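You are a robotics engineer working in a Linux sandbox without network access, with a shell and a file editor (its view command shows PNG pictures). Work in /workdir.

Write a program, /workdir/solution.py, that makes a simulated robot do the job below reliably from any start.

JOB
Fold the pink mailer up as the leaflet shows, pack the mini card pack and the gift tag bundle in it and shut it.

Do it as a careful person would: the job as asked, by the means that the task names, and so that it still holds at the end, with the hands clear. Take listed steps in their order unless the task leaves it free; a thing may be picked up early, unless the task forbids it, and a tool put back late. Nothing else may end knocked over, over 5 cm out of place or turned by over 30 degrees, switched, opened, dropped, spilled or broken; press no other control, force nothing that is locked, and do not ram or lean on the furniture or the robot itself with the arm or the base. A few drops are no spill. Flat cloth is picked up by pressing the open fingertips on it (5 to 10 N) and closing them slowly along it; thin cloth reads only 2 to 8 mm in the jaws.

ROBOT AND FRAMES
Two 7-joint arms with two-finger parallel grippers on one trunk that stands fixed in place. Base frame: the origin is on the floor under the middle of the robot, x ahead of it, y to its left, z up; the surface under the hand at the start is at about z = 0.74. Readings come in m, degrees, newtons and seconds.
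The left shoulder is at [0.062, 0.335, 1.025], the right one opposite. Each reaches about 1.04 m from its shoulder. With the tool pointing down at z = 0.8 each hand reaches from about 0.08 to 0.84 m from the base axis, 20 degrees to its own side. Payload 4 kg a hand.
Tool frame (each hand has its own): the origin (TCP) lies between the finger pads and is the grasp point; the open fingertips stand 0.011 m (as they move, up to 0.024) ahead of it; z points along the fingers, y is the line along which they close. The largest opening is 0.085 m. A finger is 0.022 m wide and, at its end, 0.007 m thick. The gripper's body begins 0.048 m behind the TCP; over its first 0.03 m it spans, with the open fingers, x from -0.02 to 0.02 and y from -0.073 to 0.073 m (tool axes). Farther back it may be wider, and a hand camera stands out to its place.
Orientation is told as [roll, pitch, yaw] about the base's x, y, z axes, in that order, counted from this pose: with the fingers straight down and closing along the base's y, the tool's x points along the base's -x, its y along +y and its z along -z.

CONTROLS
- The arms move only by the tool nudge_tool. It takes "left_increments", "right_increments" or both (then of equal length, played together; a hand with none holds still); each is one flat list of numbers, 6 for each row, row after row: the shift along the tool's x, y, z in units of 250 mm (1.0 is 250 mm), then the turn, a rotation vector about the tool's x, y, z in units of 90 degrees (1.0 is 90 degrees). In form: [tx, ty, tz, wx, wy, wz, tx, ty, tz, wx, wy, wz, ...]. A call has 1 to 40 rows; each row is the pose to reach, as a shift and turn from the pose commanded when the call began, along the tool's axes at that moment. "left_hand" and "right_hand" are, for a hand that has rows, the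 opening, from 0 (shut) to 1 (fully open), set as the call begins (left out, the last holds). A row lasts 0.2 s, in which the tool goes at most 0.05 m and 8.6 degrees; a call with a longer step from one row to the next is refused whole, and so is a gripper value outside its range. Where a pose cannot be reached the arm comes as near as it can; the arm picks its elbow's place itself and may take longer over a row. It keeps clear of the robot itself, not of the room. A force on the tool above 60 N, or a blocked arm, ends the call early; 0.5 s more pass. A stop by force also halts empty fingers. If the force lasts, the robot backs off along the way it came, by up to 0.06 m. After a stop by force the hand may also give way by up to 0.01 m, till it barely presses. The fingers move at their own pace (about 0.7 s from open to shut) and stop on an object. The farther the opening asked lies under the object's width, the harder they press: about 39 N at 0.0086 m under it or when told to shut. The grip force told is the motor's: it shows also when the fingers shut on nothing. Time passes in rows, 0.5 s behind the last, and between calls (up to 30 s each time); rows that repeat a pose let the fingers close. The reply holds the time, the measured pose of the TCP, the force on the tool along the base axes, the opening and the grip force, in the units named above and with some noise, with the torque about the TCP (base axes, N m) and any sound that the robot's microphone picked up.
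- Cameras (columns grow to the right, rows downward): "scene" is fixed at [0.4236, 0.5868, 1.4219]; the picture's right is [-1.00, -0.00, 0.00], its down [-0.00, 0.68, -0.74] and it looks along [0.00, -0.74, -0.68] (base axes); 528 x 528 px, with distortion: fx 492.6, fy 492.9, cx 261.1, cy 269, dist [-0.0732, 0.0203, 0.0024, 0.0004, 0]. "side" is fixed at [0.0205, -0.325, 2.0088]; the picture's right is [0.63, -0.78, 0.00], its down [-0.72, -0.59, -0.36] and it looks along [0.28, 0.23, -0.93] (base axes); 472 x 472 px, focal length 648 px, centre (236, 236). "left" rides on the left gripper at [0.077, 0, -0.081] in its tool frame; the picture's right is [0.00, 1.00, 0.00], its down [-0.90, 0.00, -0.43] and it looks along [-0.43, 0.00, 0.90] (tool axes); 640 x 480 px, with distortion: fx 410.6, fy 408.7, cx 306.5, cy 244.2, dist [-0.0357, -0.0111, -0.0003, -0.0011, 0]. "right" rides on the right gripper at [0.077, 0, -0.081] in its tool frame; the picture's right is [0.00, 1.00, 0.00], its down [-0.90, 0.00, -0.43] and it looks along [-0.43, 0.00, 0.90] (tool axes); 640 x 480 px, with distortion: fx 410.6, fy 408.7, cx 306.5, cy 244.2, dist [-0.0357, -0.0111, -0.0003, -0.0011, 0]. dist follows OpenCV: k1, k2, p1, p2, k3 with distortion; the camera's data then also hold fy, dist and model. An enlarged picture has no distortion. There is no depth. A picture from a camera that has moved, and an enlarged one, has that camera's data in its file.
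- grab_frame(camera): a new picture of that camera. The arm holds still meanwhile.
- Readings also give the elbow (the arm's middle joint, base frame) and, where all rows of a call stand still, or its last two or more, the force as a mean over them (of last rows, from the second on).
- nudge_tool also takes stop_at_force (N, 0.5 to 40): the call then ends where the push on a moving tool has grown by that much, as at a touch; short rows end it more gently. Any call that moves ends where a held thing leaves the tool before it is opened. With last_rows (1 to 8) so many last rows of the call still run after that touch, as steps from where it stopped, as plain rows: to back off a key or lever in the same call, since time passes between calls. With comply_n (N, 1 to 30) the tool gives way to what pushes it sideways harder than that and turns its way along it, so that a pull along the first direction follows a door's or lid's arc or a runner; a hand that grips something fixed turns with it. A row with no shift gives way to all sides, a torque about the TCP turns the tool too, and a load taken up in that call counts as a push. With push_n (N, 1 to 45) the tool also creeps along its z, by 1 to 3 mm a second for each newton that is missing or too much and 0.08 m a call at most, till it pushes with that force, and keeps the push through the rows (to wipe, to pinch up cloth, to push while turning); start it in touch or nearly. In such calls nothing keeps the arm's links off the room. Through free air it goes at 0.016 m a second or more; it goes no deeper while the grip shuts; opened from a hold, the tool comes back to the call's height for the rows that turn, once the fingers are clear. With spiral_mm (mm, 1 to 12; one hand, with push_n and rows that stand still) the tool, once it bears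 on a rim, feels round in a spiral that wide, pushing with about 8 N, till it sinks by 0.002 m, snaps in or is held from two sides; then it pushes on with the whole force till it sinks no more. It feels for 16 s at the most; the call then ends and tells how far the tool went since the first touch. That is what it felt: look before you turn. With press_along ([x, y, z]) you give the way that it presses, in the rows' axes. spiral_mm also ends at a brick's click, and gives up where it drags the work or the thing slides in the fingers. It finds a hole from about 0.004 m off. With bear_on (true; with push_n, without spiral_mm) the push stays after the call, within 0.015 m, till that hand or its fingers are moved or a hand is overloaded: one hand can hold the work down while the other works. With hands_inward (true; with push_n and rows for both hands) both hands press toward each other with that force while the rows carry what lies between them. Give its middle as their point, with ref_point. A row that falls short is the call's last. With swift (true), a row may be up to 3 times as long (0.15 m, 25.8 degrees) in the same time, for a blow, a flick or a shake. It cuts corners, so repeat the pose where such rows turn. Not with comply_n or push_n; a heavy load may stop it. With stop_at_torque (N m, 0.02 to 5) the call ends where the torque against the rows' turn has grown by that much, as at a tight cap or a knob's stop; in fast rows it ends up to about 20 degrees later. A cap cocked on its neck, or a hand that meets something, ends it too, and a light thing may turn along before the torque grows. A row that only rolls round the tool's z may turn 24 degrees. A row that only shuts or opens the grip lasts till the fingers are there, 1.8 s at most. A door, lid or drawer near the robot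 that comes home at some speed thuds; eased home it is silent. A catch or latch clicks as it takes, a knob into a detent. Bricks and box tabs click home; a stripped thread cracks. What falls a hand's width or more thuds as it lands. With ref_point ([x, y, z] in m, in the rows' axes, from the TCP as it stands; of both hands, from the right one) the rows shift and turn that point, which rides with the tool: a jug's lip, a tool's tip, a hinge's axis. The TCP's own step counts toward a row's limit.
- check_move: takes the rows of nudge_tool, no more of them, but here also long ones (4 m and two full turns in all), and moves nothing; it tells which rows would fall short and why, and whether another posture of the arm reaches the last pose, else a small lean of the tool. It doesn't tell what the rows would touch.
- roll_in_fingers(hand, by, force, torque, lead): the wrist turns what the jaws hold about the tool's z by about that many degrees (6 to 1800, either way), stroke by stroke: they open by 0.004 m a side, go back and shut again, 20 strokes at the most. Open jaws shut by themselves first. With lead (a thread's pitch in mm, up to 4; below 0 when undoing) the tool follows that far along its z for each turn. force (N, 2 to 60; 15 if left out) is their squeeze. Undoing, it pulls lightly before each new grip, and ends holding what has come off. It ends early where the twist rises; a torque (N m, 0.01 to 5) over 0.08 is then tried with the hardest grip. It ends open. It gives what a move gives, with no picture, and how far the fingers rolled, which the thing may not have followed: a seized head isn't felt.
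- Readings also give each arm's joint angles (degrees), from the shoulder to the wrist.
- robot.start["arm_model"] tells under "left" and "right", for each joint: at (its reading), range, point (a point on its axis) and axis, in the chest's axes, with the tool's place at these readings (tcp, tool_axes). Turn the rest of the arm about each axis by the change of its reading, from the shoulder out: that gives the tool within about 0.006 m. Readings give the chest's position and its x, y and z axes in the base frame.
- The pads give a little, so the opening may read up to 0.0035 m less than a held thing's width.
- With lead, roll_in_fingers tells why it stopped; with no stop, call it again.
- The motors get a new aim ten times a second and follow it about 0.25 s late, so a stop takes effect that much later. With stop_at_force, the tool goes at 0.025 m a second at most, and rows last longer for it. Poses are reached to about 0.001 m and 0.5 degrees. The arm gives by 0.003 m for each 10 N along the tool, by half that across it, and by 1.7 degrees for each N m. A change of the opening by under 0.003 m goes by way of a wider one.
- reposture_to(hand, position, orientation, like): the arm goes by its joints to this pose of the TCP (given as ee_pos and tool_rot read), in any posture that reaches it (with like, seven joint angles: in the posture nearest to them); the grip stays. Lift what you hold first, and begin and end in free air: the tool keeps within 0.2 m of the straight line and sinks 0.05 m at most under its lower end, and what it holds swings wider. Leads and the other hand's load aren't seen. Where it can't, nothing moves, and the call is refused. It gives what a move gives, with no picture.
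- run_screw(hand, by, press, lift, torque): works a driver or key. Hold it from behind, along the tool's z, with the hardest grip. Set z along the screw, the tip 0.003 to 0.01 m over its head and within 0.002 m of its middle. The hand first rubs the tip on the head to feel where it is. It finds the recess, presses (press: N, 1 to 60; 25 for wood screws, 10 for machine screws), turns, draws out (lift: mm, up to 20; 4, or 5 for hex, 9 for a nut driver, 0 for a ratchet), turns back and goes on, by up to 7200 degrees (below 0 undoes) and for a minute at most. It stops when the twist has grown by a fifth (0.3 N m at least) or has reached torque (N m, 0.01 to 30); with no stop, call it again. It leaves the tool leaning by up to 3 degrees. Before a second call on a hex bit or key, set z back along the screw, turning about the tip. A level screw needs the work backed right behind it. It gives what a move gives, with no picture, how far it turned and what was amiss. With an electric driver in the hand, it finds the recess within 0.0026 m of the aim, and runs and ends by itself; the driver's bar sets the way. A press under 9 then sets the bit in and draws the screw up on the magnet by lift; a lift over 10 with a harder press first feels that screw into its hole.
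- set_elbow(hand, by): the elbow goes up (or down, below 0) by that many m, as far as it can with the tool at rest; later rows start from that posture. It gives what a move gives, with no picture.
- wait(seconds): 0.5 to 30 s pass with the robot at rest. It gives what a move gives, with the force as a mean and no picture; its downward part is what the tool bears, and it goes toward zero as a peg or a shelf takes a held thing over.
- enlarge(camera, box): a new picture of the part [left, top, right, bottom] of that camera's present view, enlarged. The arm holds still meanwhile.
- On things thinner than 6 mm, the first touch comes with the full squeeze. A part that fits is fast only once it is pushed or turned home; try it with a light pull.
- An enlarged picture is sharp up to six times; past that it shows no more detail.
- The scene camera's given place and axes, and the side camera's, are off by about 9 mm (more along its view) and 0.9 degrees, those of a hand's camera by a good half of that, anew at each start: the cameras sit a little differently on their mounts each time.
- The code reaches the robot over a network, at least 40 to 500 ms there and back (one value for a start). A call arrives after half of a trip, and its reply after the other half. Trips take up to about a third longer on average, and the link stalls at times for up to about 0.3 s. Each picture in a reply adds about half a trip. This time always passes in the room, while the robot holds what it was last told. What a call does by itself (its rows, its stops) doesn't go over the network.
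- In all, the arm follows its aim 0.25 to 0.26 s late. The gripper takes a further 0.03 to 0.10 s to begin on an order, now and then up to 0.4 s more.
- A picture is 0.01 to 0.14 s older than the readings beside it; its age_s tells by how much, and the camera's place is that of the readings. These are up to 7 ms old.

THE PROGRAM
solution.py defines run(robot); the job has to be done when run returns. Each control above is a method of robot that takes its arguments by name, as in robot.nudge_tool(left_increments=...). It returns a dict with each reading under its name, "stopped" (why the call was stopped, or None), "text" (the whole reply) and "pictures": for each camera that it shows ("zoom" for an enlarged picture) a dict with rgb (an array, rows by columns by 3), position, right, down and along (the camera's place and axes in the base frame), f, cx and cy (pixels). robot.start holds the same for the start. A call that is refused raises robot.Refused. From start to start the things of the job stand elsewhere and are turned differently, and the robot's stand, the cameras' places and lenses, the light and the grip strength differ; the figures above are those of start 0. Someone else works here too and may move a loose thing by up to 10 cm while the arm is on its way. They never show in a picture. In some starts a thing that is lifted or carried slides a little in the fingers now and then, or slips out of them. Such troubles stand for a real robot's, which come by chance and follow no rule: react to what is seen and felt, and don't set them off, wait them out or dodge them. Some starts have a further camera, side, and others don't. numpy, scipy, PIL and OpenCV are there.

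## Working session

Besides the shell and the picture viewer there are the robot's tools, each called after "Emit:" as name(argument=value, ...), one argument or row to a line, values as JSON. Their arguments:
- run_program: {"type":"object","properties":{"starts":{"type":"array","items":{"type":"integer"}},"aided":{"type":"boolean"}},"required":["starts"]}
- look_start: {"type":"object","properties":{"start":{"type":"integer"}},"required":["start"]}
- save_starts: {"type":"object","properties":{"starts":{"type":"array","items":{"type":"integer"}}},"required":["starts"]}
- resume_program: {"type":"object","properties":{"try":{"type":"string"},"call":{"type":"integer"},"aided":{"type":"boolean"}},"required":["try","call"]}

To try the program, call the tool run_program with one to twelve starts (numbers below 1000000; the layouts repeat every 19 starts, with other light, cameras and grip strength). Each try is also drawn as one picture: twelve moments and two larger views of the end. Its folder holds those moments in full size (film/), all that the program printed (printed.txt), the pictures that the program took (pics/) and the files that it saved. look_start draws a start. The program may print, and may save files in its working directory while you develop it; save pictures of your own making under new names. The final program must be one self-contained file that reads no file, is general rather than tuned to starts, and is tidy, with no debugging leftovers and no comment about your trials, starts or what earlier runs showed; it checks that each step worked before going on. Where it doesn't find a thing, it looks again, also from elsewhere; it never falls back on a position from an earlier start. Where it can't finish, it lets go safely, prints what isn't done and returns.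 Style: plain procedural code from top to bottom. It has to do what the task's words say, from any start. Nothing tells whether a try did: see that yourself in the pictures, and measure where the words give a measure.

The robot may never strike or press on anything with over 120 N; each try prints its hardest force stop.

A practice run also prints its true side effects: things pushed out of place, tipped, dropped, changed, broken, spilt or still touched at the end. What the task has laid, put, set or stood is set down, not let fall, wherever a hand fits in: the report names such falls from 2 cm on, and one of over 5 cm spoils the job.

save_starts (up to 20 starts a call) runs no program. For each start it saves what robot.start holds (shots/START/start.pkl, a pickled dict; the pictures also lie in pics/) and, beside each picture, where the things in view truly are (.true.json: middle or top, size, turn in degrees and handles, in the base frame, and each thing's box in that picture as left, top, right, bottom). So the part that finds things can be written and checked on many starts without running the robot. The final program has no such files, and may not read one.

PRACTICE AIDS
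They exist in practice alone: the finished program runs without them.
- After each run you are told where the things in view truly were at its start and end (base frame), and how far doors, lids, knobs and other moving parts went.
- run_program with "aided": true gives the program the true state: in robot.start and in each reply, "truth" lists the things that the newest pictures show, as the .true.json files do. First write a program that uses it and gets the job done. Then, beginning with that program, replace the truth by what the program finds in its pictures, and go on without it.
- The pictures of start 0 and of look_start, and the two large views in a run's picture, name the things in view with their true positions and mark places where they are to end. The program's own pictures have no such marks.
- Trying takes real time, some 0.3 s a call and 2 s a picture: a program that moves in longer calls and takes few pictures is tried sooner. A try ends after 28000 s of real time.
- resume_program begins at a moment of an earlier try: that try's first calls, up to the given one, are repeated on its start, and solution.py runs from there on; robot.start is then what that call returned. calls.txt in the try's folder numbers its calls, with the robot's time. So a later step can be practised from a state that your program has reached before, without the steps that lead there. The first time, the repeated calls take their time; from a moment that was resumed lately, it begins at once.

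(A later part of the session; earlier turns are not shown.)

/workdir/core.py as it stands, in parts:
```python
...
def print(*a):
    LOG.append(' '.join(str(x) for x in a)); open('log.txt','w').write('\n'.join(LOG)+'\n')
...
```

Emit:
run_program(
  starts=[5,24],
  aided=true,
)

```text
start 5: the program ran to its end; ended at 50 s after 24 calls; force stops 0; side effects: card mailer is still touched; picture: runs/018_start5/film.png
truly, at the start (base frame, m): pink mailer middle [0.475, -0.041, 0.741], turned -86.0 degrees; mini card pack middle [0.557, 0.264, 0.749], turned -24.0 degrees; pink mailer inside top [0.479, -0.041, 0.743], turned -86.0 degrees; gift tag bundle middle [0.515, -0.371, 0.749], turned 172.0 degrees; pink mailer left inner wall middle [0.462, 0.141, 0.741], turned to 0.0 degrees (shut 90.0, open 0.0); pink mailer left wall top middle [0.464, 0.109, 0.741], turned to 0.0 degrees (shut 90.0, open 0.0); pink mailer right front ear middle [0.402, -0.156, 0.741], turned to -0.0 degrees (shut 90.0, open 0.0); pink mailer left outer wall middle [0.466, 0.076, 0.741], turned to -0.0 degrees (shut 90.0, open 0.0); pink mailer right wall top middle [0.487, -0.192, 0.741], turned to 0.0 degrees (shut 90.0, open 0.0); pink mailer right outer wall middle [0.484, -0.159, 0.741], turned to -0.0 degrees (shut 90.0, open 0.0); pink mailer right inner wall middle [0.489, -0.224, 0.741], turned to 0.0 degrees (shut 90.0, open 0.0); pink mailer left front ear middle [0.385, 0.061, 0.741], turned to -0.0 degrees (shut 90.0, open 0.0); pink mailer left back ear middle [0.549, 0.073, 0.741], turned to 0.0 degrees (shut 90.0, open 0.0); pink mailer front wall middle [0.392, -0.048, 0.741], turned to 0.0 degrees (shut 90.0, open 0.0); pink mailer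 right back ear middle [0.565, -0.144, 0.741], turned to 0.0 degrees (shut 90.0, open 0.0); pink mailer back wall middle [0.559, -0.035, 0.741], turned to -0.0 degrees (shut 90.0, open 0.0)
truly, at the end (base frame, m): pink mailer middle [0.476, -0.042, 0.741], turned -86.0 degrees; mini card pack middle [0.557, 0.264, 0.749], turned -24.0 degrees; pink mailer inside top [0.48, -0.042, 0.743], turned -86.0 degrees; gift tag bundle middle [0.515, -0.371, 0.749], turned 172.0 degrees; pink mailer front wall middle [0.394, -0.048, 0.749], turned to 13.9 degrees (shut 90.0, open 0.0); pink mailer back wall middle [0.56, -0.036, 0.741], turned to 0.0 degrees (shut 90.0, open 0.0); pink mailer right front ear middle [0.403, -0.157, 0.748], turned to 0.0 degrees (shut 90.0, open 0.0); pink mailer right back ear middle [0.566, -0.144, 0.742], turned to 0.0 degrees (shut 90.0, open 0.0); pink mailer right outer wall middle [0.485, -0.16, 0.742], turned to 0.0 degrees (shut 90.0, open 0.0); pink mailer left back ear middle [0.55, 0.072, 0.742], turned to 0.0 degrees (shut 90.0, open 0.0); pink mailer lid middle [0.641, -0.03, 0.742], turned to -0.0 degrees (shut 90.0, open 0.0); pink mailer left outer wall middle [0.467, 0.076, 0.742], turned to 0.0 degrees (shut 90.0, open 0.0); pink mailer right wall top middle [0.488, -0.193, 0.742], turned to -0.0 degrees (shut 90.0, open 0.0); pink mailer left front ear middle [0.387, 0.06, 0.748], turned to -0.0 degrees (shut 90.0, open 0.0); pink mailer right lid wing middle [0.649, -0.128, 0.742], turned to 0.0 degrees (shut 90.0, open 0.0); pink mailer left wall top middle [0.465, 0.108, 0.742], turned to -0.0 degrees (shut 90.0, open 0.0)
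truly, parts that move: pink mailer left inner wall turns from 90 (shut) to 0 (open) degrees: 0 at the start, 0 to 0 on the way, 0 at the end; pink mailer left wall top turns from 90 (shut) to 0 (open) degrees: 0 at the start, 0 to 0 on the way, -0 at the end; pink mailer right front ear turns from 90 (shut) to 0 (open) degrees: -0 at the start, -0 to -0 on the way, 0 at the end; pink mailer left outer wall turns from 90 (shut) to 0 (open) degrees: -0 at the start, -0 to -0 on the way, 0 at the end; pink mailer right wall top turns from 90 (shut) to 0 (open) degrees: 0 at the start, 0 to 0 on the way, -0 at the end; pink mailer right outer wall turns from 90 (shut) to 0 (open) degrees: -0 at the start, -0 to -0 on the way, 0 at the end; pink mailer right inner wall turns from 90 (shut) to 0 (open) degrees: 0 at the start, 0 to 0 on the way, -0 at the end; pink mailer left front ear turns from 90 (shut) to 0 (open) degrees: -0 at the start, -0 to -0 on the way, -0 at the end

start 24: the program ran to its end; ended at 56 s after 27 calls; force stops 1, the hardest at 60 N; side effects: card mailer is still touched; picture: runs/018_start24/film.png
truly, at the start (base frame, m): pink mailer middle [0.475, -0.041, 0.741], turned -86.0 degrees; mini card pack middle [0.557, 0.264, 0.749], turned -24.0 degrees; pink mailer inside top [0.479, -0.041, 0.743], turned -86.0 degrees; gift tag bundle middle [0.515, -0.371, 0.749], turned 172.0 degrees; pink mailer left inner wall middle [0.462, 0.141, 0.741], turned to 0.0 degrees (shut 90.0, open 0.0); pink mailer left wall top middle [0.464, 0.109, 0.741], turned to 0.0 degrees (shut 90.0, open 0.0); pink mailer left outer wall middle [0.466, 0.076, 0.741], turned to -0.0 degrees (shut 90.0, open 0.0); pink mailer left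 back ear middle [0.549, 0.073, 0.741], turned to 0.0 degrees (shut 90.0, open 0.0); pink mailer left lid wing middle [0.633, 0.069, 0.741], turned to 0.0 degrees (shut 90.0, open 0.0); pink mailer left front ear middle [0.385, 0.061, 0.741], turned to -0.0 degrees (shut 90.0, open 0.0); pink mailer right inner wall middle [0.489, -0.224, 0.741], turned to 0.0 degrees (shut 90.0, open 0.0); pink mailer back wall middle [0.559, -0.035, 0.741], turned to -0.0 degrees (shut 90.0, open 0.0); pink mailer right wall top middle [0.487, -0.192, 0.741], turned to 0.0 degrees (shut 90.0, open 0.0); pink mailer right outer wall middle [0.484, -0.159, 0.741], turned to -0.0 degrees (shut 90.0, open 0.0); pink mailer lid middle [0.64, -0.029, 0.741], turned to -0.0 degrees (shut 90.0, open 0.0); pink mailer right front ear middle [0.402, -0.156, 0.741], turned to -0.0 degrees (shut 90.0, open 0.0)
truly, at the end (base frame, m): pink mailer middle [0.47, -0.045, 0.741], turned -86.0 degrees; mini card pack middle [0.557, 0.264, 0.749], turned -24.0 degrees; pink mailer inside top [0.474, -0.044, 0.743], turned -86.0 degrees; gift tag bundle middle [0.515, -0.371, 0.749], turned 172.0 degrees; pink mailer front wall middle [0.387, -0.05, 0.742], turned to 0.2 degrees (shut 90.0, open 0.0); pink mailer back wall middle [0.553, -0.039, 0.742], turned to 0.0 degrees (shut 90.0, open 0.0); pink mailer right front ear middle [0.395, -0.159, 0.742], turned to 0.0 degrees (shut 90.0, open 0.0); pink mailer right back ear middle [0.559, -0.147, 0.742], turned to 0.1 degrees (shut 90.0, open 0.0); pink mailer right outer wall middle [0.478, -0.162, 0.742], turned to 0.1 degrees (shut 90.0, open 0.0); pink mailer left back ear middle [0.544, 0.069, 0.742], turned to 0.0 degrees (shut 90.0, open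 0.0); pink mailer left outer wall middle [0.462, 0.073, 0.742], turned to 0.2 degrees (shut 90.0, open 0.0); pink mailer lid middle [0.635, -0.033, 0.742], turned to -0.0 degrees (shut 90.0, open 0.0); pink mailer right wall top middle [0.48, -0.195, 0.742], turned to -0.0 degrees (shut 90.0, open 0.0); pink mailer left front ear middle [0.38, 0.058, 0.742], turned to 0.0 degrees (shut 90.0, open 0.0); pink mailer right lid wing middle [0.642, -0.132, 0.742], turned to 0.0 degrees (shut 90.0, open 0.0); pink mailer left wall top middle [0.459, 0.106, 0.742], turned to 0.0 degrees (shut 90.0, open 0.0)
truly, parts that move: pink mailer left inner wall turns from 90 (shut) to 0 (open) degrees: 0 at the start, 0 to 0 on the way, -0 at the end; pink mailer left wall top turns from 90 (shut) to 0 (open) degrees: 0 at the start, 0 to 0 on the way, 0 at the end; pink mailer left outer wall turns from 90 (shut) to 0 (open) degrees: -0 at the start, -0 to 0.2 on the way, 0.2 at the end; pink mailer left back ear turns from 90 (shut) to 0 (open) degrees: 0 at the start, 0 to 0 on the way, 0 at the end; pink mailer left lid wing turns from 90 (shut) to 0 (open) degrees: 0 at the start, 0 to 0 on the way, 0 at the end; pink mailer left front ear turns from 90 (shut) to 0 (open) degrees: -0 at the start, -0 to -0 on the way, 0 at the end; pink mailer right inner wall turns from 90 (shut) to 0 (open) degrees: 0 at the start, 0 to 0 on the way, -0 at the end; pink mailer back wall turns from 90 (shut) to 0 (open) degrees: -0 at the start, -0 to -0 on the way, 0 at the end
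```

```bash
/workdir/lg 2
```

```text
01:30:31
runs/018_start24
   frame 475.3 -41.4 -85.69
   3 press [ 25.2 -74.4   0.5] [ 0.9 -0.1 31. ] F 0.0 L [-199.4   -0.6  199.5] [-0.4 -0.6  0.2] g 0.0858 1.4
        | box [-0.0, -0.0, 1.0] yaw -86.0 tilt 0
   5 grip [ 25.1 -74.6  -1.8] [ 1.3 -3.9 29.2] F 0.0 L [-199.4   -0.6  199.5] [ 0.3  0.2 -0.4] g 0.084 17.2
   6 10 [ 25.  -72.1   2.6] [-3.7 -1.7 24.1] F 6.2 L [-199.5   -0.6  199.4] [ 0.  -1.2 -0.1] g 0.0808 18.0
   ! 7 ['right hand out of reach, approached as far as the arm can: row 1 (row 1: joint 7 at its end (1 is at the shoulder); short by 0.003 m and 3.0 degrees)']
   7 20 [ 24.9 -72.6   3.1] [-1.2 -5.4 26.7] F 7.6 L [-199.5   -0.6  199.6] [ 0.1 -0.3 -0.4] g 0.0787 22.4
   ! 8 ['right hand out of reach, approached as far as the arm can: row 1 (row 1: joint 7 at its end (1 is at the shoulder); short by 0.002 m and 6.0 degrees)']
   8 30 [ 24.9 -72.6   3.1] [-2.5 -5.4 25.9] F 7.6 L [-199.5   -0.7  199.5] [-0.1  1.   1.1] g 0.0787 22.3
   ! 9 ['right hand out of reach, approached as far as the arm can: row 1 (row 1: joint 7 at its end (1 is at the shoulder); short by 0.003 m and 7.0 degrees)']
   9 45 [ 25.  -72.6   2.1] [-1.8 -5.3 25.5] F 7.6 L [-199.5   -0.6  199.5] [-0.2 -0.1  0.4] g 0.0787 22.5
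   10 open [ 24.9 -68.9   1.8] [-4.   6.3 20.7] F 0.1 L [-199.5   -0.4  199.4] [-0.1  0.5  0.6] g 0.0858 0.1
 13 21s press L[28.1 35.3 3.4] F[-2.8 -0.9 24.7] e[0.0 0.0 0.0] R[27.2 -76.1 39.6] F[-0.5 0.3 -0.5] e[2.2 -0.4 -12.5]
   14 back [  16.  -100.1   55.3] [-1.   0.3 -0.4] F 0.1 L [28.1 35.3  3.4] [-2.5 -1.1 24. ] g 0.0853 0.1
   15 back [  32.  -126.3    6.4] [ 0.7  0.8 11.8] F 0.1 L [28.2 35.3  3.4] [-1.5 -1.2 24.5] g 0.0001 17.4
   16 to 70 [ 32.6 -72.3  33.7] [-0.4  0.1 -0.1] F 0.1 L [28.2 35.3  3.4] [-2.1 -0.3 25.1] g 0.0001 17.3
   17    back [ 33.  -97.5  12.8] [-0.6 -0.4 -0.6] F 0.1 L [28.2 35.3  3.4] [-1.5 -1.3 24.8] g 0.0001 17.3
   18 to 90 [ 32.6 -56.   36.6] [ 0.3 -0.3  0.4] F 0.1 L [28.2 35.3  3.4] [-2.6 -0.9 25.3] g 0.0001 17.5
   19    back [ 33.4 -98.7  13.2] [-0.4  0.5  0. ] F 0.1 L [28.2 35.3  3.4] [-1.3 -1.2 24.8] g 0.0001 17.6
   20 to 110 [ 32.9 -39.2  33.2] [0.6 0.1 0. ] F 0.1 L [28.2 35.3  3.4] [-1.7 -1.6 25.2] g 0.0001 17.7
   21    back [ 32.9 -98.2  13.4] [-0.4  0.   0.3] F 0.1 L [28.2 35.3  3.4] [-2.7 -1.2 23.4] g 0.0001 17.0
   22 to 130 [ 31.4 -28.   24.2] [ 0.2 -8.1  1.2] F 0.1 L [28.1 35.2  3.3] [ 0.7  2.9 22.5] g 0.0001 17.7
   23    back [ 32.4 -97.8  13. ] [-0.2  0.1  0. ] F 0.1 L [28.  35.2  3.2] [-0.3 -0.1 24.9] g 0.0001 17.3
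   24 to 150 [ 33.1 -14.9  10.9] [ 1.4 -0.3 -1.1] F 0.1 L [28.  35.4  3.2] [-1.6  0.2 24.6] g 0.0001 17.4
   ! 25 ['stops so far: 1, the hardest at 60 N', 'stopped in row 6 (left hand): the force on the tool passed its limit at 60 N (the readings are from after the stop); the commanded pose is now the measured one']
   25    back [ 36.6 -59.9  25.1] [ 0.3  0.4 -0.1] F 0.2 L [27.4 23.3  5.5] [-0.  -1.5  3.5] g 0.0001 17.6
   26 wait [ 36.9 -59.7  25. ] [-0.  -0.5 -0.5] F 0.2 L [27.6 23.6  5.2] [ 0.3 -0.4  1.9] g 0.0001 17.3
        | box [3.0, -6.0, 1.0] yaw -86.0 tilt 0
runs/018_start5
   frame 475.3 -41.5 -85.71
  3 6s press L[26.1 34.7 3.3] F[-3.6 -2.1 32.4] e[0.0 0.0 0.0] R[29.8 -127.8 5.0] F[-0.1 0.1 0.0] e[-0.2 0.1 -0.1]
        | box [1.0, 1.0, 1.0] yaw -86.0 tilt 0
   5 preload [  30.8 -112.8   -0.1] [ 0.3 -7.9  4.7] F -0.0 L [26.1 34.7  3.3] [-2.6 -2.4 32.4] g 0.0 19.9
   6 push [  30.7 -112.7   -0.1] [  1.1 -10.8   5. ] F -0.0 L [26.2 34.8  3.3] [-2.7 -1.9 32.4] g 0.0 20.2
   7 10 [  30.8 -112.     7.6] [  1.4 -11.1  -0.9] F 7.7 L [26.2 34.8  3.3] [-2.9 -1.9 32.7] g 0.0 20.3
   8 20 [  30.9 -109.5   17.3] [  1.8 -10.6  -0.5] F 17.3 L [26.2 35.   3.3] [-0.9 -0.2 31.6] g 0.0 20.1
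   9 30 [  30.9 -105.1   27.9] [ 0.4 -9.1  0.6] F 28.2 L [26.3 35.1  3.4] [-1.8 -1.4 31.7] g 0.0 19.8
   10 45 [ 30.2 -90.8  42.5] [-0.5  0.2 -0.8] F 13.9 L [26.3 35.2  3.4] [-1.9 -0.8 33. ] g 0.0 21.9
   11 back [  29.7 -116.6   57.4] [ 0.6 -0.4  0.6] F 13.9 L [26.3 35.2  3.4] [-1.6 -1.4 32. ] g 0.0 21.9
   12 back [  29.7 -125.8   10.4] [-1.1 -0.1  1. ] F 13.9 L [26.3 35.2  3.4] [-1.  -1.4 32.3] g 0.0 21.8
   13 to 70 [ 30.4 -73.1  45.6] [0.2 0.7 0.9] F 13.9 L [26.3 35.2  3.4] [-1.7 -0.4 32.1] g 0.0 21.7
   14    back [ 28.8 -97.3  23.7] [-0.1  0.6  1.6] F 13.9 L [26.3 35.2  3.4] [-1.1 -1.4 31.7] g 0.0 22.2
   15 to 90 [ 29.4 -56.2  48.7] [-0.1 -1.1 -0.4] F 13.9 L [26.3 35.2  3.4] [-2.1 -1.3 31.8] g 0.0 21.8
   16    back [ 31.1 -95.4  24.1] [-0.4 -0.9 -0.8] F 13.9 L [26.3 35.2  3.4] [-1.7 -1.7 32.6] g 0.0 21.6
   17 to 110 [ 31.1 -39.4  45.6] [ 0.5 -0.2 -0.1] F 13.9 L [26.3 35.2  3.4] [-1.2 -1.1 31.7] g 0.0 22.1
   18    back [ 29.6 -97.2  23.9] [ 0.2 -0.   0.1] F 13.9 L [26.3 35.2  3.4] [-1.8 -1.3 31.9] g 0.0 21.7
   19 to 130 [ 30.2 -24.4  39.2] [ 0.4 -1.2  1.2] F 13.9 L [26.4 35.2  3.4] [-1.5 -1.4 31.7] g 0.0 21.6
   20    back [ 30.5 -95.8  23. ] [0.5 1.6 0.6] F 13.9 L [26.4 35.2  3.4] [-1.6 -1.1 32.4] g 0.0 21.4
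   21 to 150 [ 31.4 -12.9  28.1] [ 4.5 -3.3  5.4] F 13.9 L [26.3 35.5  3.4] [-2.2 -1.2 31. ] g 0.0 22.2
   22    back [ 29.7 -95.3  23.7] [-0.6 -0.3 -0.2] F 13.9 L [26.3 35.4  3.3] [-1.9 -0.8 33. ] g 0.0 21.7
   23 wait [ 29.7 -95.   23.8] [-0.1  0.5  0. ] F 13.9 L [26.3 35.5  3.3] [-1.7 -1.3 33.3] g 0.0 21.7
       F=14 | box [1.0, 1.0, 1.0] yaw -86.0 tilt 0
```

```bash
cd /workdir && ls && cat core.py && cat e.py && cat mk lg
```

```text
core.py
e.py
lg
lib0.py
mk
pics
runs
shots
solution.py
start0
t1.py
t2.py
v
import numpy as np, cv2, pickle
from scipy.spatial.transform import Rotation as Rot
R0=np.diag([-1.,1,-1])
G={}
def tool_R(rpy): return Rot.from_euler('xyz',rpy,degrees=True).as_matrix()@R0
def rot(axis,deg):
    a=np.array(axis,float); return Rot.from_rotvec(a/np.linalg.norm(a)*np.radians(deg)).as_matrix()
U,V,W=np.eye(3)
def tip_ahead(gap): return np.sqrt(57.5**2-(gap/2-5.7)**2)-33.2
def call(name,**k):
    r=getattr(G['robot'],name)(**k); G['n']+=1
    if name!='nudge_tool': keep()
    if 'left_ee_pos' in r: G['r']=r
    if r.get('truth'): note(r['truth'])
    return r
def note(t):
    for x in (t['things'] if isinstance(t,dict) else t): G['T'][x['name'].replace('pink mailer ','')]=x
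LOG=[]
def print(*a):
    LOG.append(' '.join(str(x) for x in a)); open('log.txt','w').write('\n'.join(LOG)+'\n')
def begin(robot):
    G.update(robot=robot,r=robot.start,n=0,T={},gap={})
    if robot.start.get('truth'): note(robot.start['truth'])
    if 'left_ee_pos' not in robot.start: call('wait',seconds=0.5)
    G['cmd']={}
    for h in('left','right'): G['gap'][h]=max(0,G['r'][h+'_gripper_width']*1000); sync(h)
    if RESUME: G.update(pickle.loads(RESUME))
KEPT={}
def keep():
    KEPT[G['n']]=pickle.dumps({k:v for k,v in G.items() if k not in('robot','r')}); pickle.dump(KEPT,open('kept.pkl','wb'))
def sync(h):
    r=G['r']; G['cmd'][h]=(np.array(r[h+'_ee_pos'])*1000,tool_R(r[h+'_tool_rot']))
def cmd(h):
    p,R=G['cmd'][h]; return G['B'].T@(p-G['o']),G['B'].T@R
def aim(h):
    p,R=cmd(h); return p+R[:,2]*tip_ahead(G['gap'][h]),R
def set_frame(x,y,yaw,z=740.):
    G['o']=np.array([x,y,z],float); G['B']=rot(W,yaw)
def tcp(h):
    r=G['r']; return G['B'].T@(np.array(r[h+'_ee_pos'])*1000-G['o']),G['B'].T@tool_R(r[h+'_tool_rot'])
def where(h):
    p,R=tcp(h); return p+R[:,2]*tip_ahead(G['gap'][h]),R
def force(h): return G['B'].T@np.array(G['r'][h+'_ft_force'])
def hand(cam,lean=0,toward=0):
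    """camera side at azimuth cam (deg from +u), wrist leaning by lean toward azimuth toward"""
    x=np.array([np.cos(np.radians(cam)),np.sin(np.radians(cam)),0]); z=-W
    t=np.radians(toward)
    return rot([-np.sin(t),np.cos(t),0],lean)@np.array([x,np.cross(z,x),z]).T
def move(left=None,right=None,step=30,turn=7,lg=None,rg=None,hold=0,**k):
    paths={h:p for h,p in(('left',left),('right',right)) if p is not None}
    for h,g in(('left',lg),('right',rg)):
        if g is not None:
            paths.setdefault(h,[aim(h)]); G['gap'][h]=g; k[h+'_hand']=g/85
    n=max(len(p) for p in paths.values()); rows={h:[] for h in paths}
    cur={h:cmd(h) for h in paths}
    for i in range(n):
        seg={}
        for h,P in paths.items():
            p,R=P[min(i,len(P)-1)]; p=np.array(p,float)-R[:,2]*tip_ahead(G['gap'][h])
            seg[h]=(cur[h][0],cur[h][1],p,Rot.from_matrix(cur[h][1].T@R).as_rotvec()); cur[h]=(p,R)
        m=int(max(max(np.linalg.norm(s[2]-s[0])/step,np.degrees(np.linalg.norm(s[3]))/turn) for s in seg.values()))+1
        for h,(p0,Ra,p1,w) in seg.items():
            rows[h]+=[(p0+(p1-p0)*j/m,Ra@Rot.from_rotvec(w*j/m).as_matrix()) for j in range(1,m+1)]
    for h in rows: rows[h]+=[rows[h][-1]]*hold
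    N=len(next(iter(rows.values())))
    for a in range(0,N,40):
        args=dict(k)
        for h in rows:
            p0,Ra=cmd(h); p,R=rows[h][a:a+40][-1]; G['cmd'][h]=(G['B']@p+G['o'],G['B']@R)
            args[h+'_increments']=[float(x) for p,R in rows[h][a:a+40] for x in np.r_[Ra.T@(p-p0)/250,Rot.from_matrix(Ra.T@R).as_rotvec()/(np.pi/2)]]
        r=call('nudge_tool',**args)
        odd=[l for l in r['text'].split('\n') if not any(l.startswith(s) for s in('clock','left_','right_','chest','left joints','right joints'))]
        if odd: print('   !',G['n'],[o[:48] if o.startswith('stopped in') and 'as was asked' in o else o for o in odd])
        for h in rows:
            if r['stopped'] or 'push_n' in k or any('reach' in o for o in odd): sync(h)
        keep()
        if r['stopped'] or any('reach' in o for o in odd): break
    return r
def show(tag='',hs=('left','right')):
    s=f"{G['n']:3d} {G['r']['clock']:.0f}s {tag}"
    for h in hs: s+=f" {h[0].upper()}{np.round(where(h)[0],1).tolist()} F{np.round(force(h),1).tolist()} e{np.round(where(h)[0]-aim(h)[0],1).tolist()}"
    print(s.replace(', ',' '))
SH={'front wall':'F','back wall':'B','lid':'lid','tuck flap':'tuck'}
for s in('left','right'):
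    for a,b in(('front ear','fe'),('back ear','be'),('outer wall','o'),('wall top','t'),('inner wall','i'),('lid wing','w')): SH[s+' '+a]=s[0].upper()+b
def state(cam='side'):
    G['T']={}
    if cam: call('grab_frame',camera=cam)
    else: note(G['r'].get('truth') or [])
    T=G['T']; s=' '.join(f"{SH[n]}={T[n]['now']:.0f}" for n in SH if n in T and abs(T[n]['now'])>0.9)
    m=T.get('pink mailer')
    if m: s+=f" | box {np.round(G['B'].T@(np.array(m['centre'])*1000-G['o']),0).tolist()} yaw {m['yaw']} tilt {m['tilt']}"
    print('      ',s)
def snap(box=None,cam='scene'):
    return call('enlarge',camera=cam,box=box)
def along(R,d): return [float(x) for x in R.T@np.array(d,float)]
def ang(n):
    note(G['r'].get('truth') or [])
    return {SH[k]:v['now'] for k,v in G['T'].items() if k in SH}.get(n)
def reframe():
    T=G['T']; P={'right inner wall':(183.1,0),'left inner wall':(-183.1,0),'right outer wall':(118,0),'left outer wall':(-118,0),'right wall top':(151,0),'left wall top':(-151,0),'back wall':(0,83.5),'lid':(0,165.4),'tuck flap':(0,243.6),'left back ear':(-108.6,82.1),'right back ear':(108.6,82.1),'pink mailer':(0,0),'left lid wing':(-98.6,166),'right lid wing':(98.6,166)}
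    K=[k for k in P if k in T and T[k]['centre'][2]<0.7435]
    a=np.array([complex(*P[k]) for k in K]); b=np.array([complex(*T[k]['centre'][:2])*1000 for k in K])
    if len(K)<4: set_frame(T['pink mailer']['centre'][0]*1000,T['pink mailer']['centre'][1]*1000,T['pink mailer']['yaw']); return
    e=((b-b.mean())*np.conj(a-a.mean())).sum(); e/=abs(e); o=b.mean()-e*a.mean()
    set_frame(o.real,o.imag,np.degrees(np.angle(e))); print('   frame',round(o.real,1),round(o.imag,1),round(np.degrees(np.angle(e)),2))
np.set_printoptions(suppress=True,linewidth=200)
def variant(): return {0.1937: 0, 0.0007: 1, 0.2002: 2, 0.2309: 3, 0.2254: 4}[round(float(G['robot'].start['pictures']['scene']['position'][0]),4)]
def run(robot):
    begin(robot); set_frame(475,-41,-86); reframe()
    var=variant()
    L=hand(-90,30,180)
    Rf=lambda b:hand(-90,b,-90); b=-6
    def off(R): return R[:,0]*11
    def P(v,w,b): R=Rf(b); return (np.array([30,v,w])+off(R),R)
    def arc(a,r,t,b): a=np.radians(a); return P(-54-r*np.cos(a)-t*np.sin(a),1.4+r*np.sin(a)-t*np.cos(a),b)
    def sh(s): p,R=where('right'); print('  ',G['n'],s,np.round(p-off(R),1),np.round(force('right'),1),'F',ang('F'),'L',np.round(where('left')[0],1),np.round(force('left'),1),'g',G['r']['right_gripper_width'],G['r']['right_finger_force'])
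    if var==0:
        move(left=[([27,35,40],L)],right=[P(-117,40,b)],lg=0,rg=0,step=45,turn=8)
        move(left=[([27,35,6],L)],right=[P(-117,4,b)],step=10)
        move(left=[aim('left')],hold=8,push_n=32,comply_n=2,press_along=along(L,-W)); show('press')
        state()
        move(right=[P(-117,-0.7,b),P(-108,-0.7,b)],step=3); sh('preload')
        move(right=[aim('right')],hold=1,push_n=12,press_along=along(Rf(b),V)); sh('push')
        for A in((0,5,10),(10,15,20),(20,25,30),(30,35,40,45)):
            p,R=aim('right')
            move(right=[(p+arc(a,59,2,b)[0]-arc(A[0],59,2,b)[0],R) for a in A[1:]],step=8,push_n=12,press_along=along(R,V)); sh(A[-1])
            if ang('F')<5: return
    else:
        off=lambda R:0
        def Q(a,gap):
            # inner pad edge at v=-33, hand turned so that the outer pad edge sits at the wall's edge
            e=np.array([-54-59*np.cos(np.radians(a))-1.6*np.sin(np.radians(a)),1.4+59*np.sin(np.radians(a))-1.6*np.cos(np.radians(a))])
            i=np.array([-33,2.8]); d=e-i; b=np.degrees(np.arctan2(d[1],-d[0]))
            i[1]+=max(0,5*np.sin(np.radians(b)))
            R=hand(0,b,90); c=i+d/np.linalg.norm(d)*gap/2
            return np.array([25,c[0],c[1]]),R
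        p,R=Q(0,85)
        move(left=[([-200,0,200],hand(-90))],right=[(p+[0,0,40],R)],step=45,turn=8)
        move(right=[(p+[0,0,3],R)],step=10)
        move(right=[aim('right')],hold=8,push_n=32,comply_n=2,press_along=along(R,-W)); sh('press')
        state()
        move(right=[(aim('right')[0]+[0,2.5,0],R)],rg=76,hold=2); sh('grip')
        for A,g in(((0,5,10),76),((10,15,20),72.5),((20,25,30),72.5),((30,35,40,45),69)):
            p,R=aim('right'); p=p-Q(A[0],80)[0]
            move(right=[(p+Q(a,80)[0],Q(a,80)[1]) for a in A[1:]],step=8,rg=g); sh(A[-1])
            if ang('F')<3: return
        move(rg=85); sh('open')
        move(right=[(aim('right')[0]+[0,-3,50],aim('right')[1])],left=[([27,35,40],L)],lg=0)
        move(left=[([27,35,6],L)],step=10)
        move(left=[aim('left')],hold=8,push_n=25,comply_n=2,press_along=along(L,-W)); show('press')
        off=lambda R:R[:,0]*11
    b=20
    move(right=[(aim('right')[0]+[0,-25,15],aim('right')[1])],step=15,hold=1); sh('back')
    move(right=[P(-125,50,b),P(-125,10,b)],step=25,hold=1,rg=0); sh('back')
    for a in (70,90,110,130,150):
        move(right=[arc(x,48,1.4,b) for x in range(30,a+1,10)],step=10,hold=3); sh(f'to {a}')
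        move(right=[arc(x,48,1.4,b) for x in range(a,20,-20)],step=20,hold=1); sh('   back')
    call('wait',seconds=5); sh('wait')
    state()
#!/usr/bin/env python3
import sys,pickle,glob
res=None
if len(sys.argv)>2:
    d=glob.glob('/workdir/runs/%03d_*'%int(sys.argv[1]))[0]; res=pickle.load(open(d+'/kept.pkl','rb'))[int(sys.argv[2])]; print(d)
open('/workdir/solution.py','w').write('RESUME=%r\n'%res+open('/workdir/core.py').read()+open('/workdir/e.py').read())
#!/bin/bash
date +%T; cd /workdir; for d in $(ls -d runs/* | tail -${1:-1}); do echo $d; cat $d/log.txt; done
```

View /workdir/start0/pics/000_scene.png

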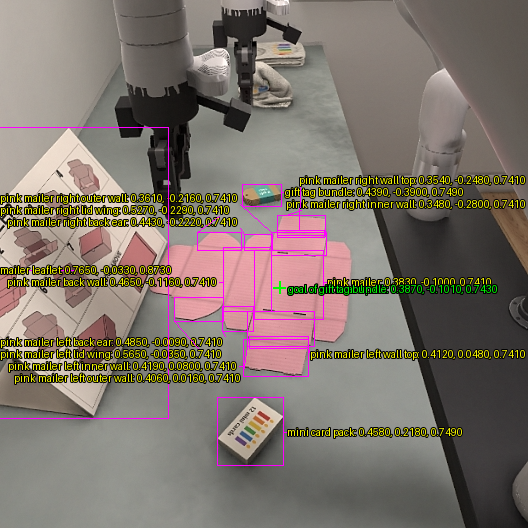

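```bash
cd /workdir && ls -la v runs | head -90 && python3 -c "
import json
t=json.load(open('shots/5/pics/000_side.true.json')) if __import__('os').path.exists('shots/5/pics/000_side.true.json') else None
print(t and json.dumps(t)[:6000])
"; ls shots/5 shots/5/pics
```

```text
runs:
total 92
drwxr-xr-x 23 agent agent 4096 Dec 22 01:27 .
drwxr-xr-x  7 agent agent 4096 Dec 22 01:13 ..
drwxr-xr-x  4 agent agent 4096 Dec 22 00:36 002_start4
drwxr-xr-x  4 agent agent 4096 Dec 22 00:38 003_start4
drwxr-xr-x  4 agent agent 4096 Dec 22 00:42 004_start4
drwxr-xr-x  4 agent agent 4096 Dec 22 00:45 005_start4
drwxr-xr-x  4 agent agent 4096 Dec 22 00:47 006_start4
drwxr-xr-x  4 agent agent 4096 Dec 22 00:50 007_start4
drwxr-xr-x  4 agent agent 4096 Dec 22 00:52 008_start4
drwxr-xr-x  4 agent agent 4096 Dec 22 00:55 009_start4
drwxr-xr-x  4 agent agent 4096 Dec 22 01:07 010_start4
drwxr-xr-x  4 agent agent 4096 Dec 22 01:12 011_start4
drwxr-xr-x  4 agent agent 4096 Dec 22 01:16 012_start4
drwxr-xr-x  4 agent agent 4096 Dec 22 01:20 014_start23
drwxr-xr-x  4 agent agent 4096 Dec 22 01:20 014_start4
drwxr-xr-x  4 agent agent 4096 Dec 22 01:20 014_start42
drwxr-xr-x  4 agent agent 4096 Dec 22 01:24 016_start24
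drwxr-xr-x  4 agent agent 4096 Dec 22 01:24 016_start43
drwxr-xr-x  4 agent agent 4096 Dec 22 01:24 016_start5
drwxr-xr-x  4 agent agent 4096 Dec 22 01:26 017_start24
drwxr-xr-x  4 agent agent 4096 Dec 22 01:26 017_start5
drwxr-xr-x  4 agent agent 4096 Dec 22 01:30 018_start24
drwxr-xr-x  4 agent agent 4096 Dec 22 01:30 018_start5

v:
total 2264
drwxr-xr-x 2 agent agent    4096 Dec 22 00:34 .
drwxr-xr-x 7 agent agent    4096 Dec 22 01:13 ..
-rw-r--r-- 1 agent agent  812281 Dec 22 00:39 a.png
-rw-r--r-- 1 agent agent 1493028 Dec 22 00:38 b.png
{"time_s": 0.0, "things": [{"name": "pink mailer", "centre": [0.475, -0.041, 0.741], "size": [0.176, 0.108, 0.003], "yaw": -86.0, "tilt": 0, "foot_top_z": [0.74, 0.743], "box": [149, 239, 239, 313]}, {"name": "mini card pack", "centre": [0.557, 0.264, 0.749], "size": [0.086, 0.055, 0.018], "yaw": -24.0, "tilt": 0, "foot_top_z": [0.74, 0.758]}, {"name": "pink mailer inside", "top": [0.479, -0.041, 0.743], "size": [0.132, 0.081], "yaw": -86.0}, {"name": "gift tag bundle", "centre": [0.515, -0.371, 0.749], "size": [0.084, 0.048, 0.018], "yaw": 172.0, "tilt": 0, "foot_top_z": [0.74, 0.758], "box": [317, 192, 333, 230]}, {"name": "pink mailer left inner wall", "centre": [0.462, 0.141, 0.741], "handles": [[0.46, 0.162, 0.741]], "moves": "turns", "axis": [1.0, 0.08, 0.0], "pivot": [0.464, 0.112, 0.741], "now": 0.0, "shut_open": [90.0, 0.0], "box": [98, 283, 138, 334]}, {"name": "pink mailer left wall top", "centre": [0.464, 0.109, 0.741], "moves": "turns", "axis": [1.0, 0.08, 0.0], "pivot": [0.464, 0.105, 0.741], "now": 0.0, "shut_open": [90.0, 0.0], "box": [122, 281, 141, 324]}, {"name": "pink mailer right front ear", "centre": [0.402, -0.156, 0.741], "handles": [[0.407, -0.174, 0.741]], "moves": "turns", "axis": [-1.0, -0.08, 0.0], "pivot":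 [0.398, -0.132, 0.741], "now": -0.0, "shut_open": [90.0, 0.0], "box": [238, 273, 265, 303]}, {"name": "pink mailer left outer wall", "centre": [0.466, 0.076, 0.741], "moves": "turns", "axis": [1.0, 0.08, 0.0], "pivot": [0.469, 0.047, 0.741], "now": -0.0, "shut_open": [90.0, 0.0], "box": [124, 270, 167, 325]}, {"name": "pink mailer right wall top", "centre": [0.487, -0.192, 0.741], "moves": "turns", "axis": [-1.0, -0.08, 0.0], "pivot": [0.486, -0.188, 0.741], "now": 0.0, "shut_open": [90.0, 0.0], "box": [247, 235, 264, 268]}, {"name": "pink mailer right outer wall", "centre": [0.484, -0.159, 0.741], "moves": "turns", "axis": [-1.0, -0.08, 0.0], "pivot": [0.482, -0.129, 0.741], "now": -0.0, "shut_open": [90.0, 0.0], "box": [220, 234, 263, 280]}, {"name": "pink mailer right inner wall", "centre": [0.489, -0.224, 0.741], "handles": [[0.491, -0.245, 0.741]], "moves": "turns", "axis": [-1.0, -0.08, 0.0], "pivot": [0.487, -0.195, 0.741], "now": 0.0, "shut_open": [90.0, 0.0], "box": [248, 223, 286, 267]}, {"name": "pink mailer left front ear", "centre": [0.385, 0.061, 0.741], "handles": [[0.388, 0.079, 0.741]], "moves": "turns", "axis": [1.0, 0.08, 0.0], "pivot": [0.385, 0.037, 0.741], "now": -0.0, "shut_open": [90.0, 0.0], "box": [148, 313, 178, 340]}, {"name": "pink mailer left back ear", "centre": [0.549, 0.073, 0.741], "handles": [[0.544, 0.091, 0.741]], "moves": "turns", "axis": [1.0, 0.08, 0.0], "pivot": [0.553, 0.05, 0.741], "now": 0.0, "shut_open": [90.0, 0.0], "box": [123, 248, 150, 276]}, {"name": "pink mailer front wall", "centre": [0.392, -0.048, 0.741], "moves": "turns", "axis": [-0.08, 1.0, 0.0], "pivot": [0.421, -0.045, 0.741], "now": 0.0, "shut_open": [90.0, 0.0], "box": [168, 280, 249, 336]}, {"name": "pink mailer right back ear", "centre": [0.565, -0.144, 0.741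], "handles": [[0.563, -0.162, 0.741]], "moves": "turns", "axis": [-1.0, -0.08, 0.0], "pivot": [0.566, -0.12, 0.741], "now": 0.0, "shut_open": [90.0, 0.0], "box": [209, 215, 228, 238]}, {"name": "pink mailer back wall", "centre": [0.559, -0.035, 0.741], "moves": "turns", "axis": [0.08, -1.0, 0.0], "pivot": [0.529, -0.037, 0.741], "now": -0.0, "shut_open": [90.0, 0.0], "box": [141, 218, 218, 269]}]}
shots/5:
pics
start.pkl

shots/5/pics:
000_left.json
000_left.png
000_left.true.json
000_right.json
000_right.png
000_right.true.json
000_scene.json
000_scene.png
000_scene.true.json
000_side.json
000_side.png
000_side.true.json
```

```bash
cd /workdir && ls runs/018_start5 runs/018_start5/film; ls runs/00[2-6]*/pics; cat runs/018_start5/printed.txt | head -40; python3 -c "
import pickle
s=pickle.load(open('shots/5/start.pkl','rb')); print(s.keys()); print(s['arm_model']); print(s.get('text'))"
```

```text
runs/018_start5:
calls.txt
film
film.png
kept.pkl
log.txt
pics
printed.txt
solution.py

runs/018_start5/film:
00_0s.png
01_7s.png
02_12s.png
03_12s.png
04_18s.png
05_25s.png
06_32s.png
07_38s.png
08_44s.png
09_44s.png
10_50s.png
11_50s.png
runs/002_start4/pics:
000_left.json
000_left.png
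000_right.json
000_right.png
000_scene.json
000_scene.png
000_side.json
000_side.png
003_left.json
003_left.png
004_zoom.json
004_zoom.png
005_zoom.json
005_zoom.png
006_zoom.json
006_zoom.png
007_zoom.json
007_zoom.png
008_zoom.json
008_zoom.png
011_left.json
011_left.png
012_zoom.json
012_zoom.png
013_zoom.json
013_zoom.png
014_zoom.json
014_zoom.png
015_zoom.json
015_zoom.png
016_zoom.json
016_zoom.png

runs/003_start4/pics:
000_left.json
000_left.png
000_right.json
000_right.png
000_scene.json
000_scene.png
000_side.json
000_side.png
003_left.json
003_left.png
004_zoom.json
004_zoom.png
005_zoom.json
005_zoom.png
006_zoom.json
006_zoom.png
007_zoom.json
007_zoom.png
011_zoom.json
011_zoom.png
014_zoom.json
014_zoom.png
018_zoom.json
018_zoom.png
021_zoom.json
021_zoom.png
025_zoom.json
025_zoom.png
033_zoom.json
033_zoom.png
036_zoom.json
036_zoom.png
040_zoom.json
040_zoom.png
043_zoom.json
043_zoom.png

runs/004_start4/pics:
000_left.json
000_left.png
000_right.json
000_right.png
000_scene.json
000_scene.png
000_side.json
000_side.png
002_side.json
002_side.png
024_side.json
024_side.png
025_zoom.json
025_zoom.png

runs/005_start4/pics:
000_left.json
000_left.png
000_right.json
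000_right.png
000_scene.json
000_scene.png
000_side.json
000_side.png
025_side.json
025_side.png
027_side.json
027_side.png
029_side.json
029_side.png
032_side.json
032_side.png
034_side.json
034_side.png
036_side.json
036_side.png
039_side.json
039_side.png
041_side.json
041_side.png
043_side.json
043_side.png
044_zoom.json
044_zoom.png

runs/006_start4/pics:
025_side.json
025_side.png
042_side.json
042_side.png
043_zoom.json
043_zoom.png
dict_keys(['stopped', 'text', 'clock', 'left_ee_pos', 'left_tool_rot', 'left_ft_force', 'left_torque', 'left_gripper_width', 'left_finger_force', 'left_joint angles', 'left_elbow', 'right_ee_pos', 'right_tool_rot', 'right_ft_force', 'right_torque', 'right_gripper_width', 'right_finger_force', 'right_joint angles', 'right_elbow', 'chest position', 'chest axes', 'pictures', 'arm_model'])
{'left': {'at': [0.27, 17.9, -34.83, 84.91, 10.25, 80.39, 144.48], 'range': [[-175.0, 175.0], [-126.0, 126.0], [-175.0, 175.0], [2.0, 145.0], [-175.0, 175.0], [-117.0, 117.0], [-175.0, 175.0]], 'point': [[0.06, 0.33, -0.1284], [0.06, 0.3354, 0.0], [0.1247, 0.3414, 0.2002], [0.1859, 0.3359, 0.4015], [0.3497, 0.2114, 0.3679], [0.4346, 0.1506, 0.3502], [0.4345, 0.1504, 0.1827]], 'axis': [[0.0, 0.0, -1.0], [0.0047, 1.0, 0.0], [0.3073, -0.0014, 0.9516], [0.5473, 0.8183, -0.1755], [0.8027, -0.5726, -0.1669], [0.5808, 0.8141, 0.0], [0.0, 0.0, -1.0]], 'slides': [False, False, False, False, False, False, False], 'tcp': [0.4345, 0.1504, 0.0407], 'tool_axes': [[-1.0, -0.0003, 0.0], [-0.0003, 1.0, 0.0], [0.0, 0.0, -1.0]]}, 'right': {'at': [-13.58, 16.79, -47.79, 88.05, 12.51, 80.62, 144.99], 'range': [[-175.0, 175.0], [-126.0, 126.0], [-175.0, 175.0], [2.0, 145.0], [-175.0, 175.0], [-117.0, 117.0], [-175.0, 175.0]], 'point': [[0.06, -0.33, -0.1284], [0.0587, -0.3352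, 0.0], [0.1163, -0.3557, 0.2014], [0.172, -0.3647, 0.4042], [0.3371, -0.2415, 0.3719], [0.4226, -0.1814, 0.3548], [0.4227, -0.181, 0.1874]], 'axis': [[0.0, 0.0, 1.0], [0.2348, 0.972, 0.0], [-0.2808, 0.0678, -0.9574], [-0.5315, 0.8196, 0.214], [-0.8083, -0.5663, 0.1614], [-0.5738, 0.819, 0.0002], [-0.0012, -0.0011, 1.0]], 'slides': [False, False, False, False, False, False, False], 'tcp': [0.4229, -0.1809, 0.0453], 'tool_axes': [[-1.0, 0.0, -0.0012], [0.0, 1.0, 0.0011], [0.0012, 0.0011, -1.0]]}}
clock: 0.0
left_ee_pos: [0.4346, 0.1505, 1.0655]
left_tool_rot: [0.0, 0.0, 0.0]
left_ft_force: [-0.5, 0.5, 1.1]
left_torque: [-0.03, 0.0, 0.0]
left_gripper_width: 0.0852
left_finger_force: 0.1
left_joint angles: [0.3, 17.9, -34.8, 84.9, 10.3, 80.4, 144.5]
left_elbow: [0.1841, 0.3372, 1.4264]
right_ee_pos: [0.4228, -0.1809, 1.0701]
right_tool_rot: [0.1, -0.1, 0.0]
right_ft_force: [0.0, 0.2, -0.5]
right_torque: [0.01, 0.0, -0.01]
right_gripper_width: 0.0851
right_finger_force: 0.0
right_joint angles: [-13.6, 16.8, -47.8, 88.0, 12.5, 80.6, 145.0]
right_elbow: [0.1695, -0.3644, 1.4299]
chest position: [0.0, -0.0001, 1.0247]
chest axes: [[1.0, 0.0004, 0.0], [-0.0004, 1.0, 0.0], [0.0, 0.0, 1.0]]
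```

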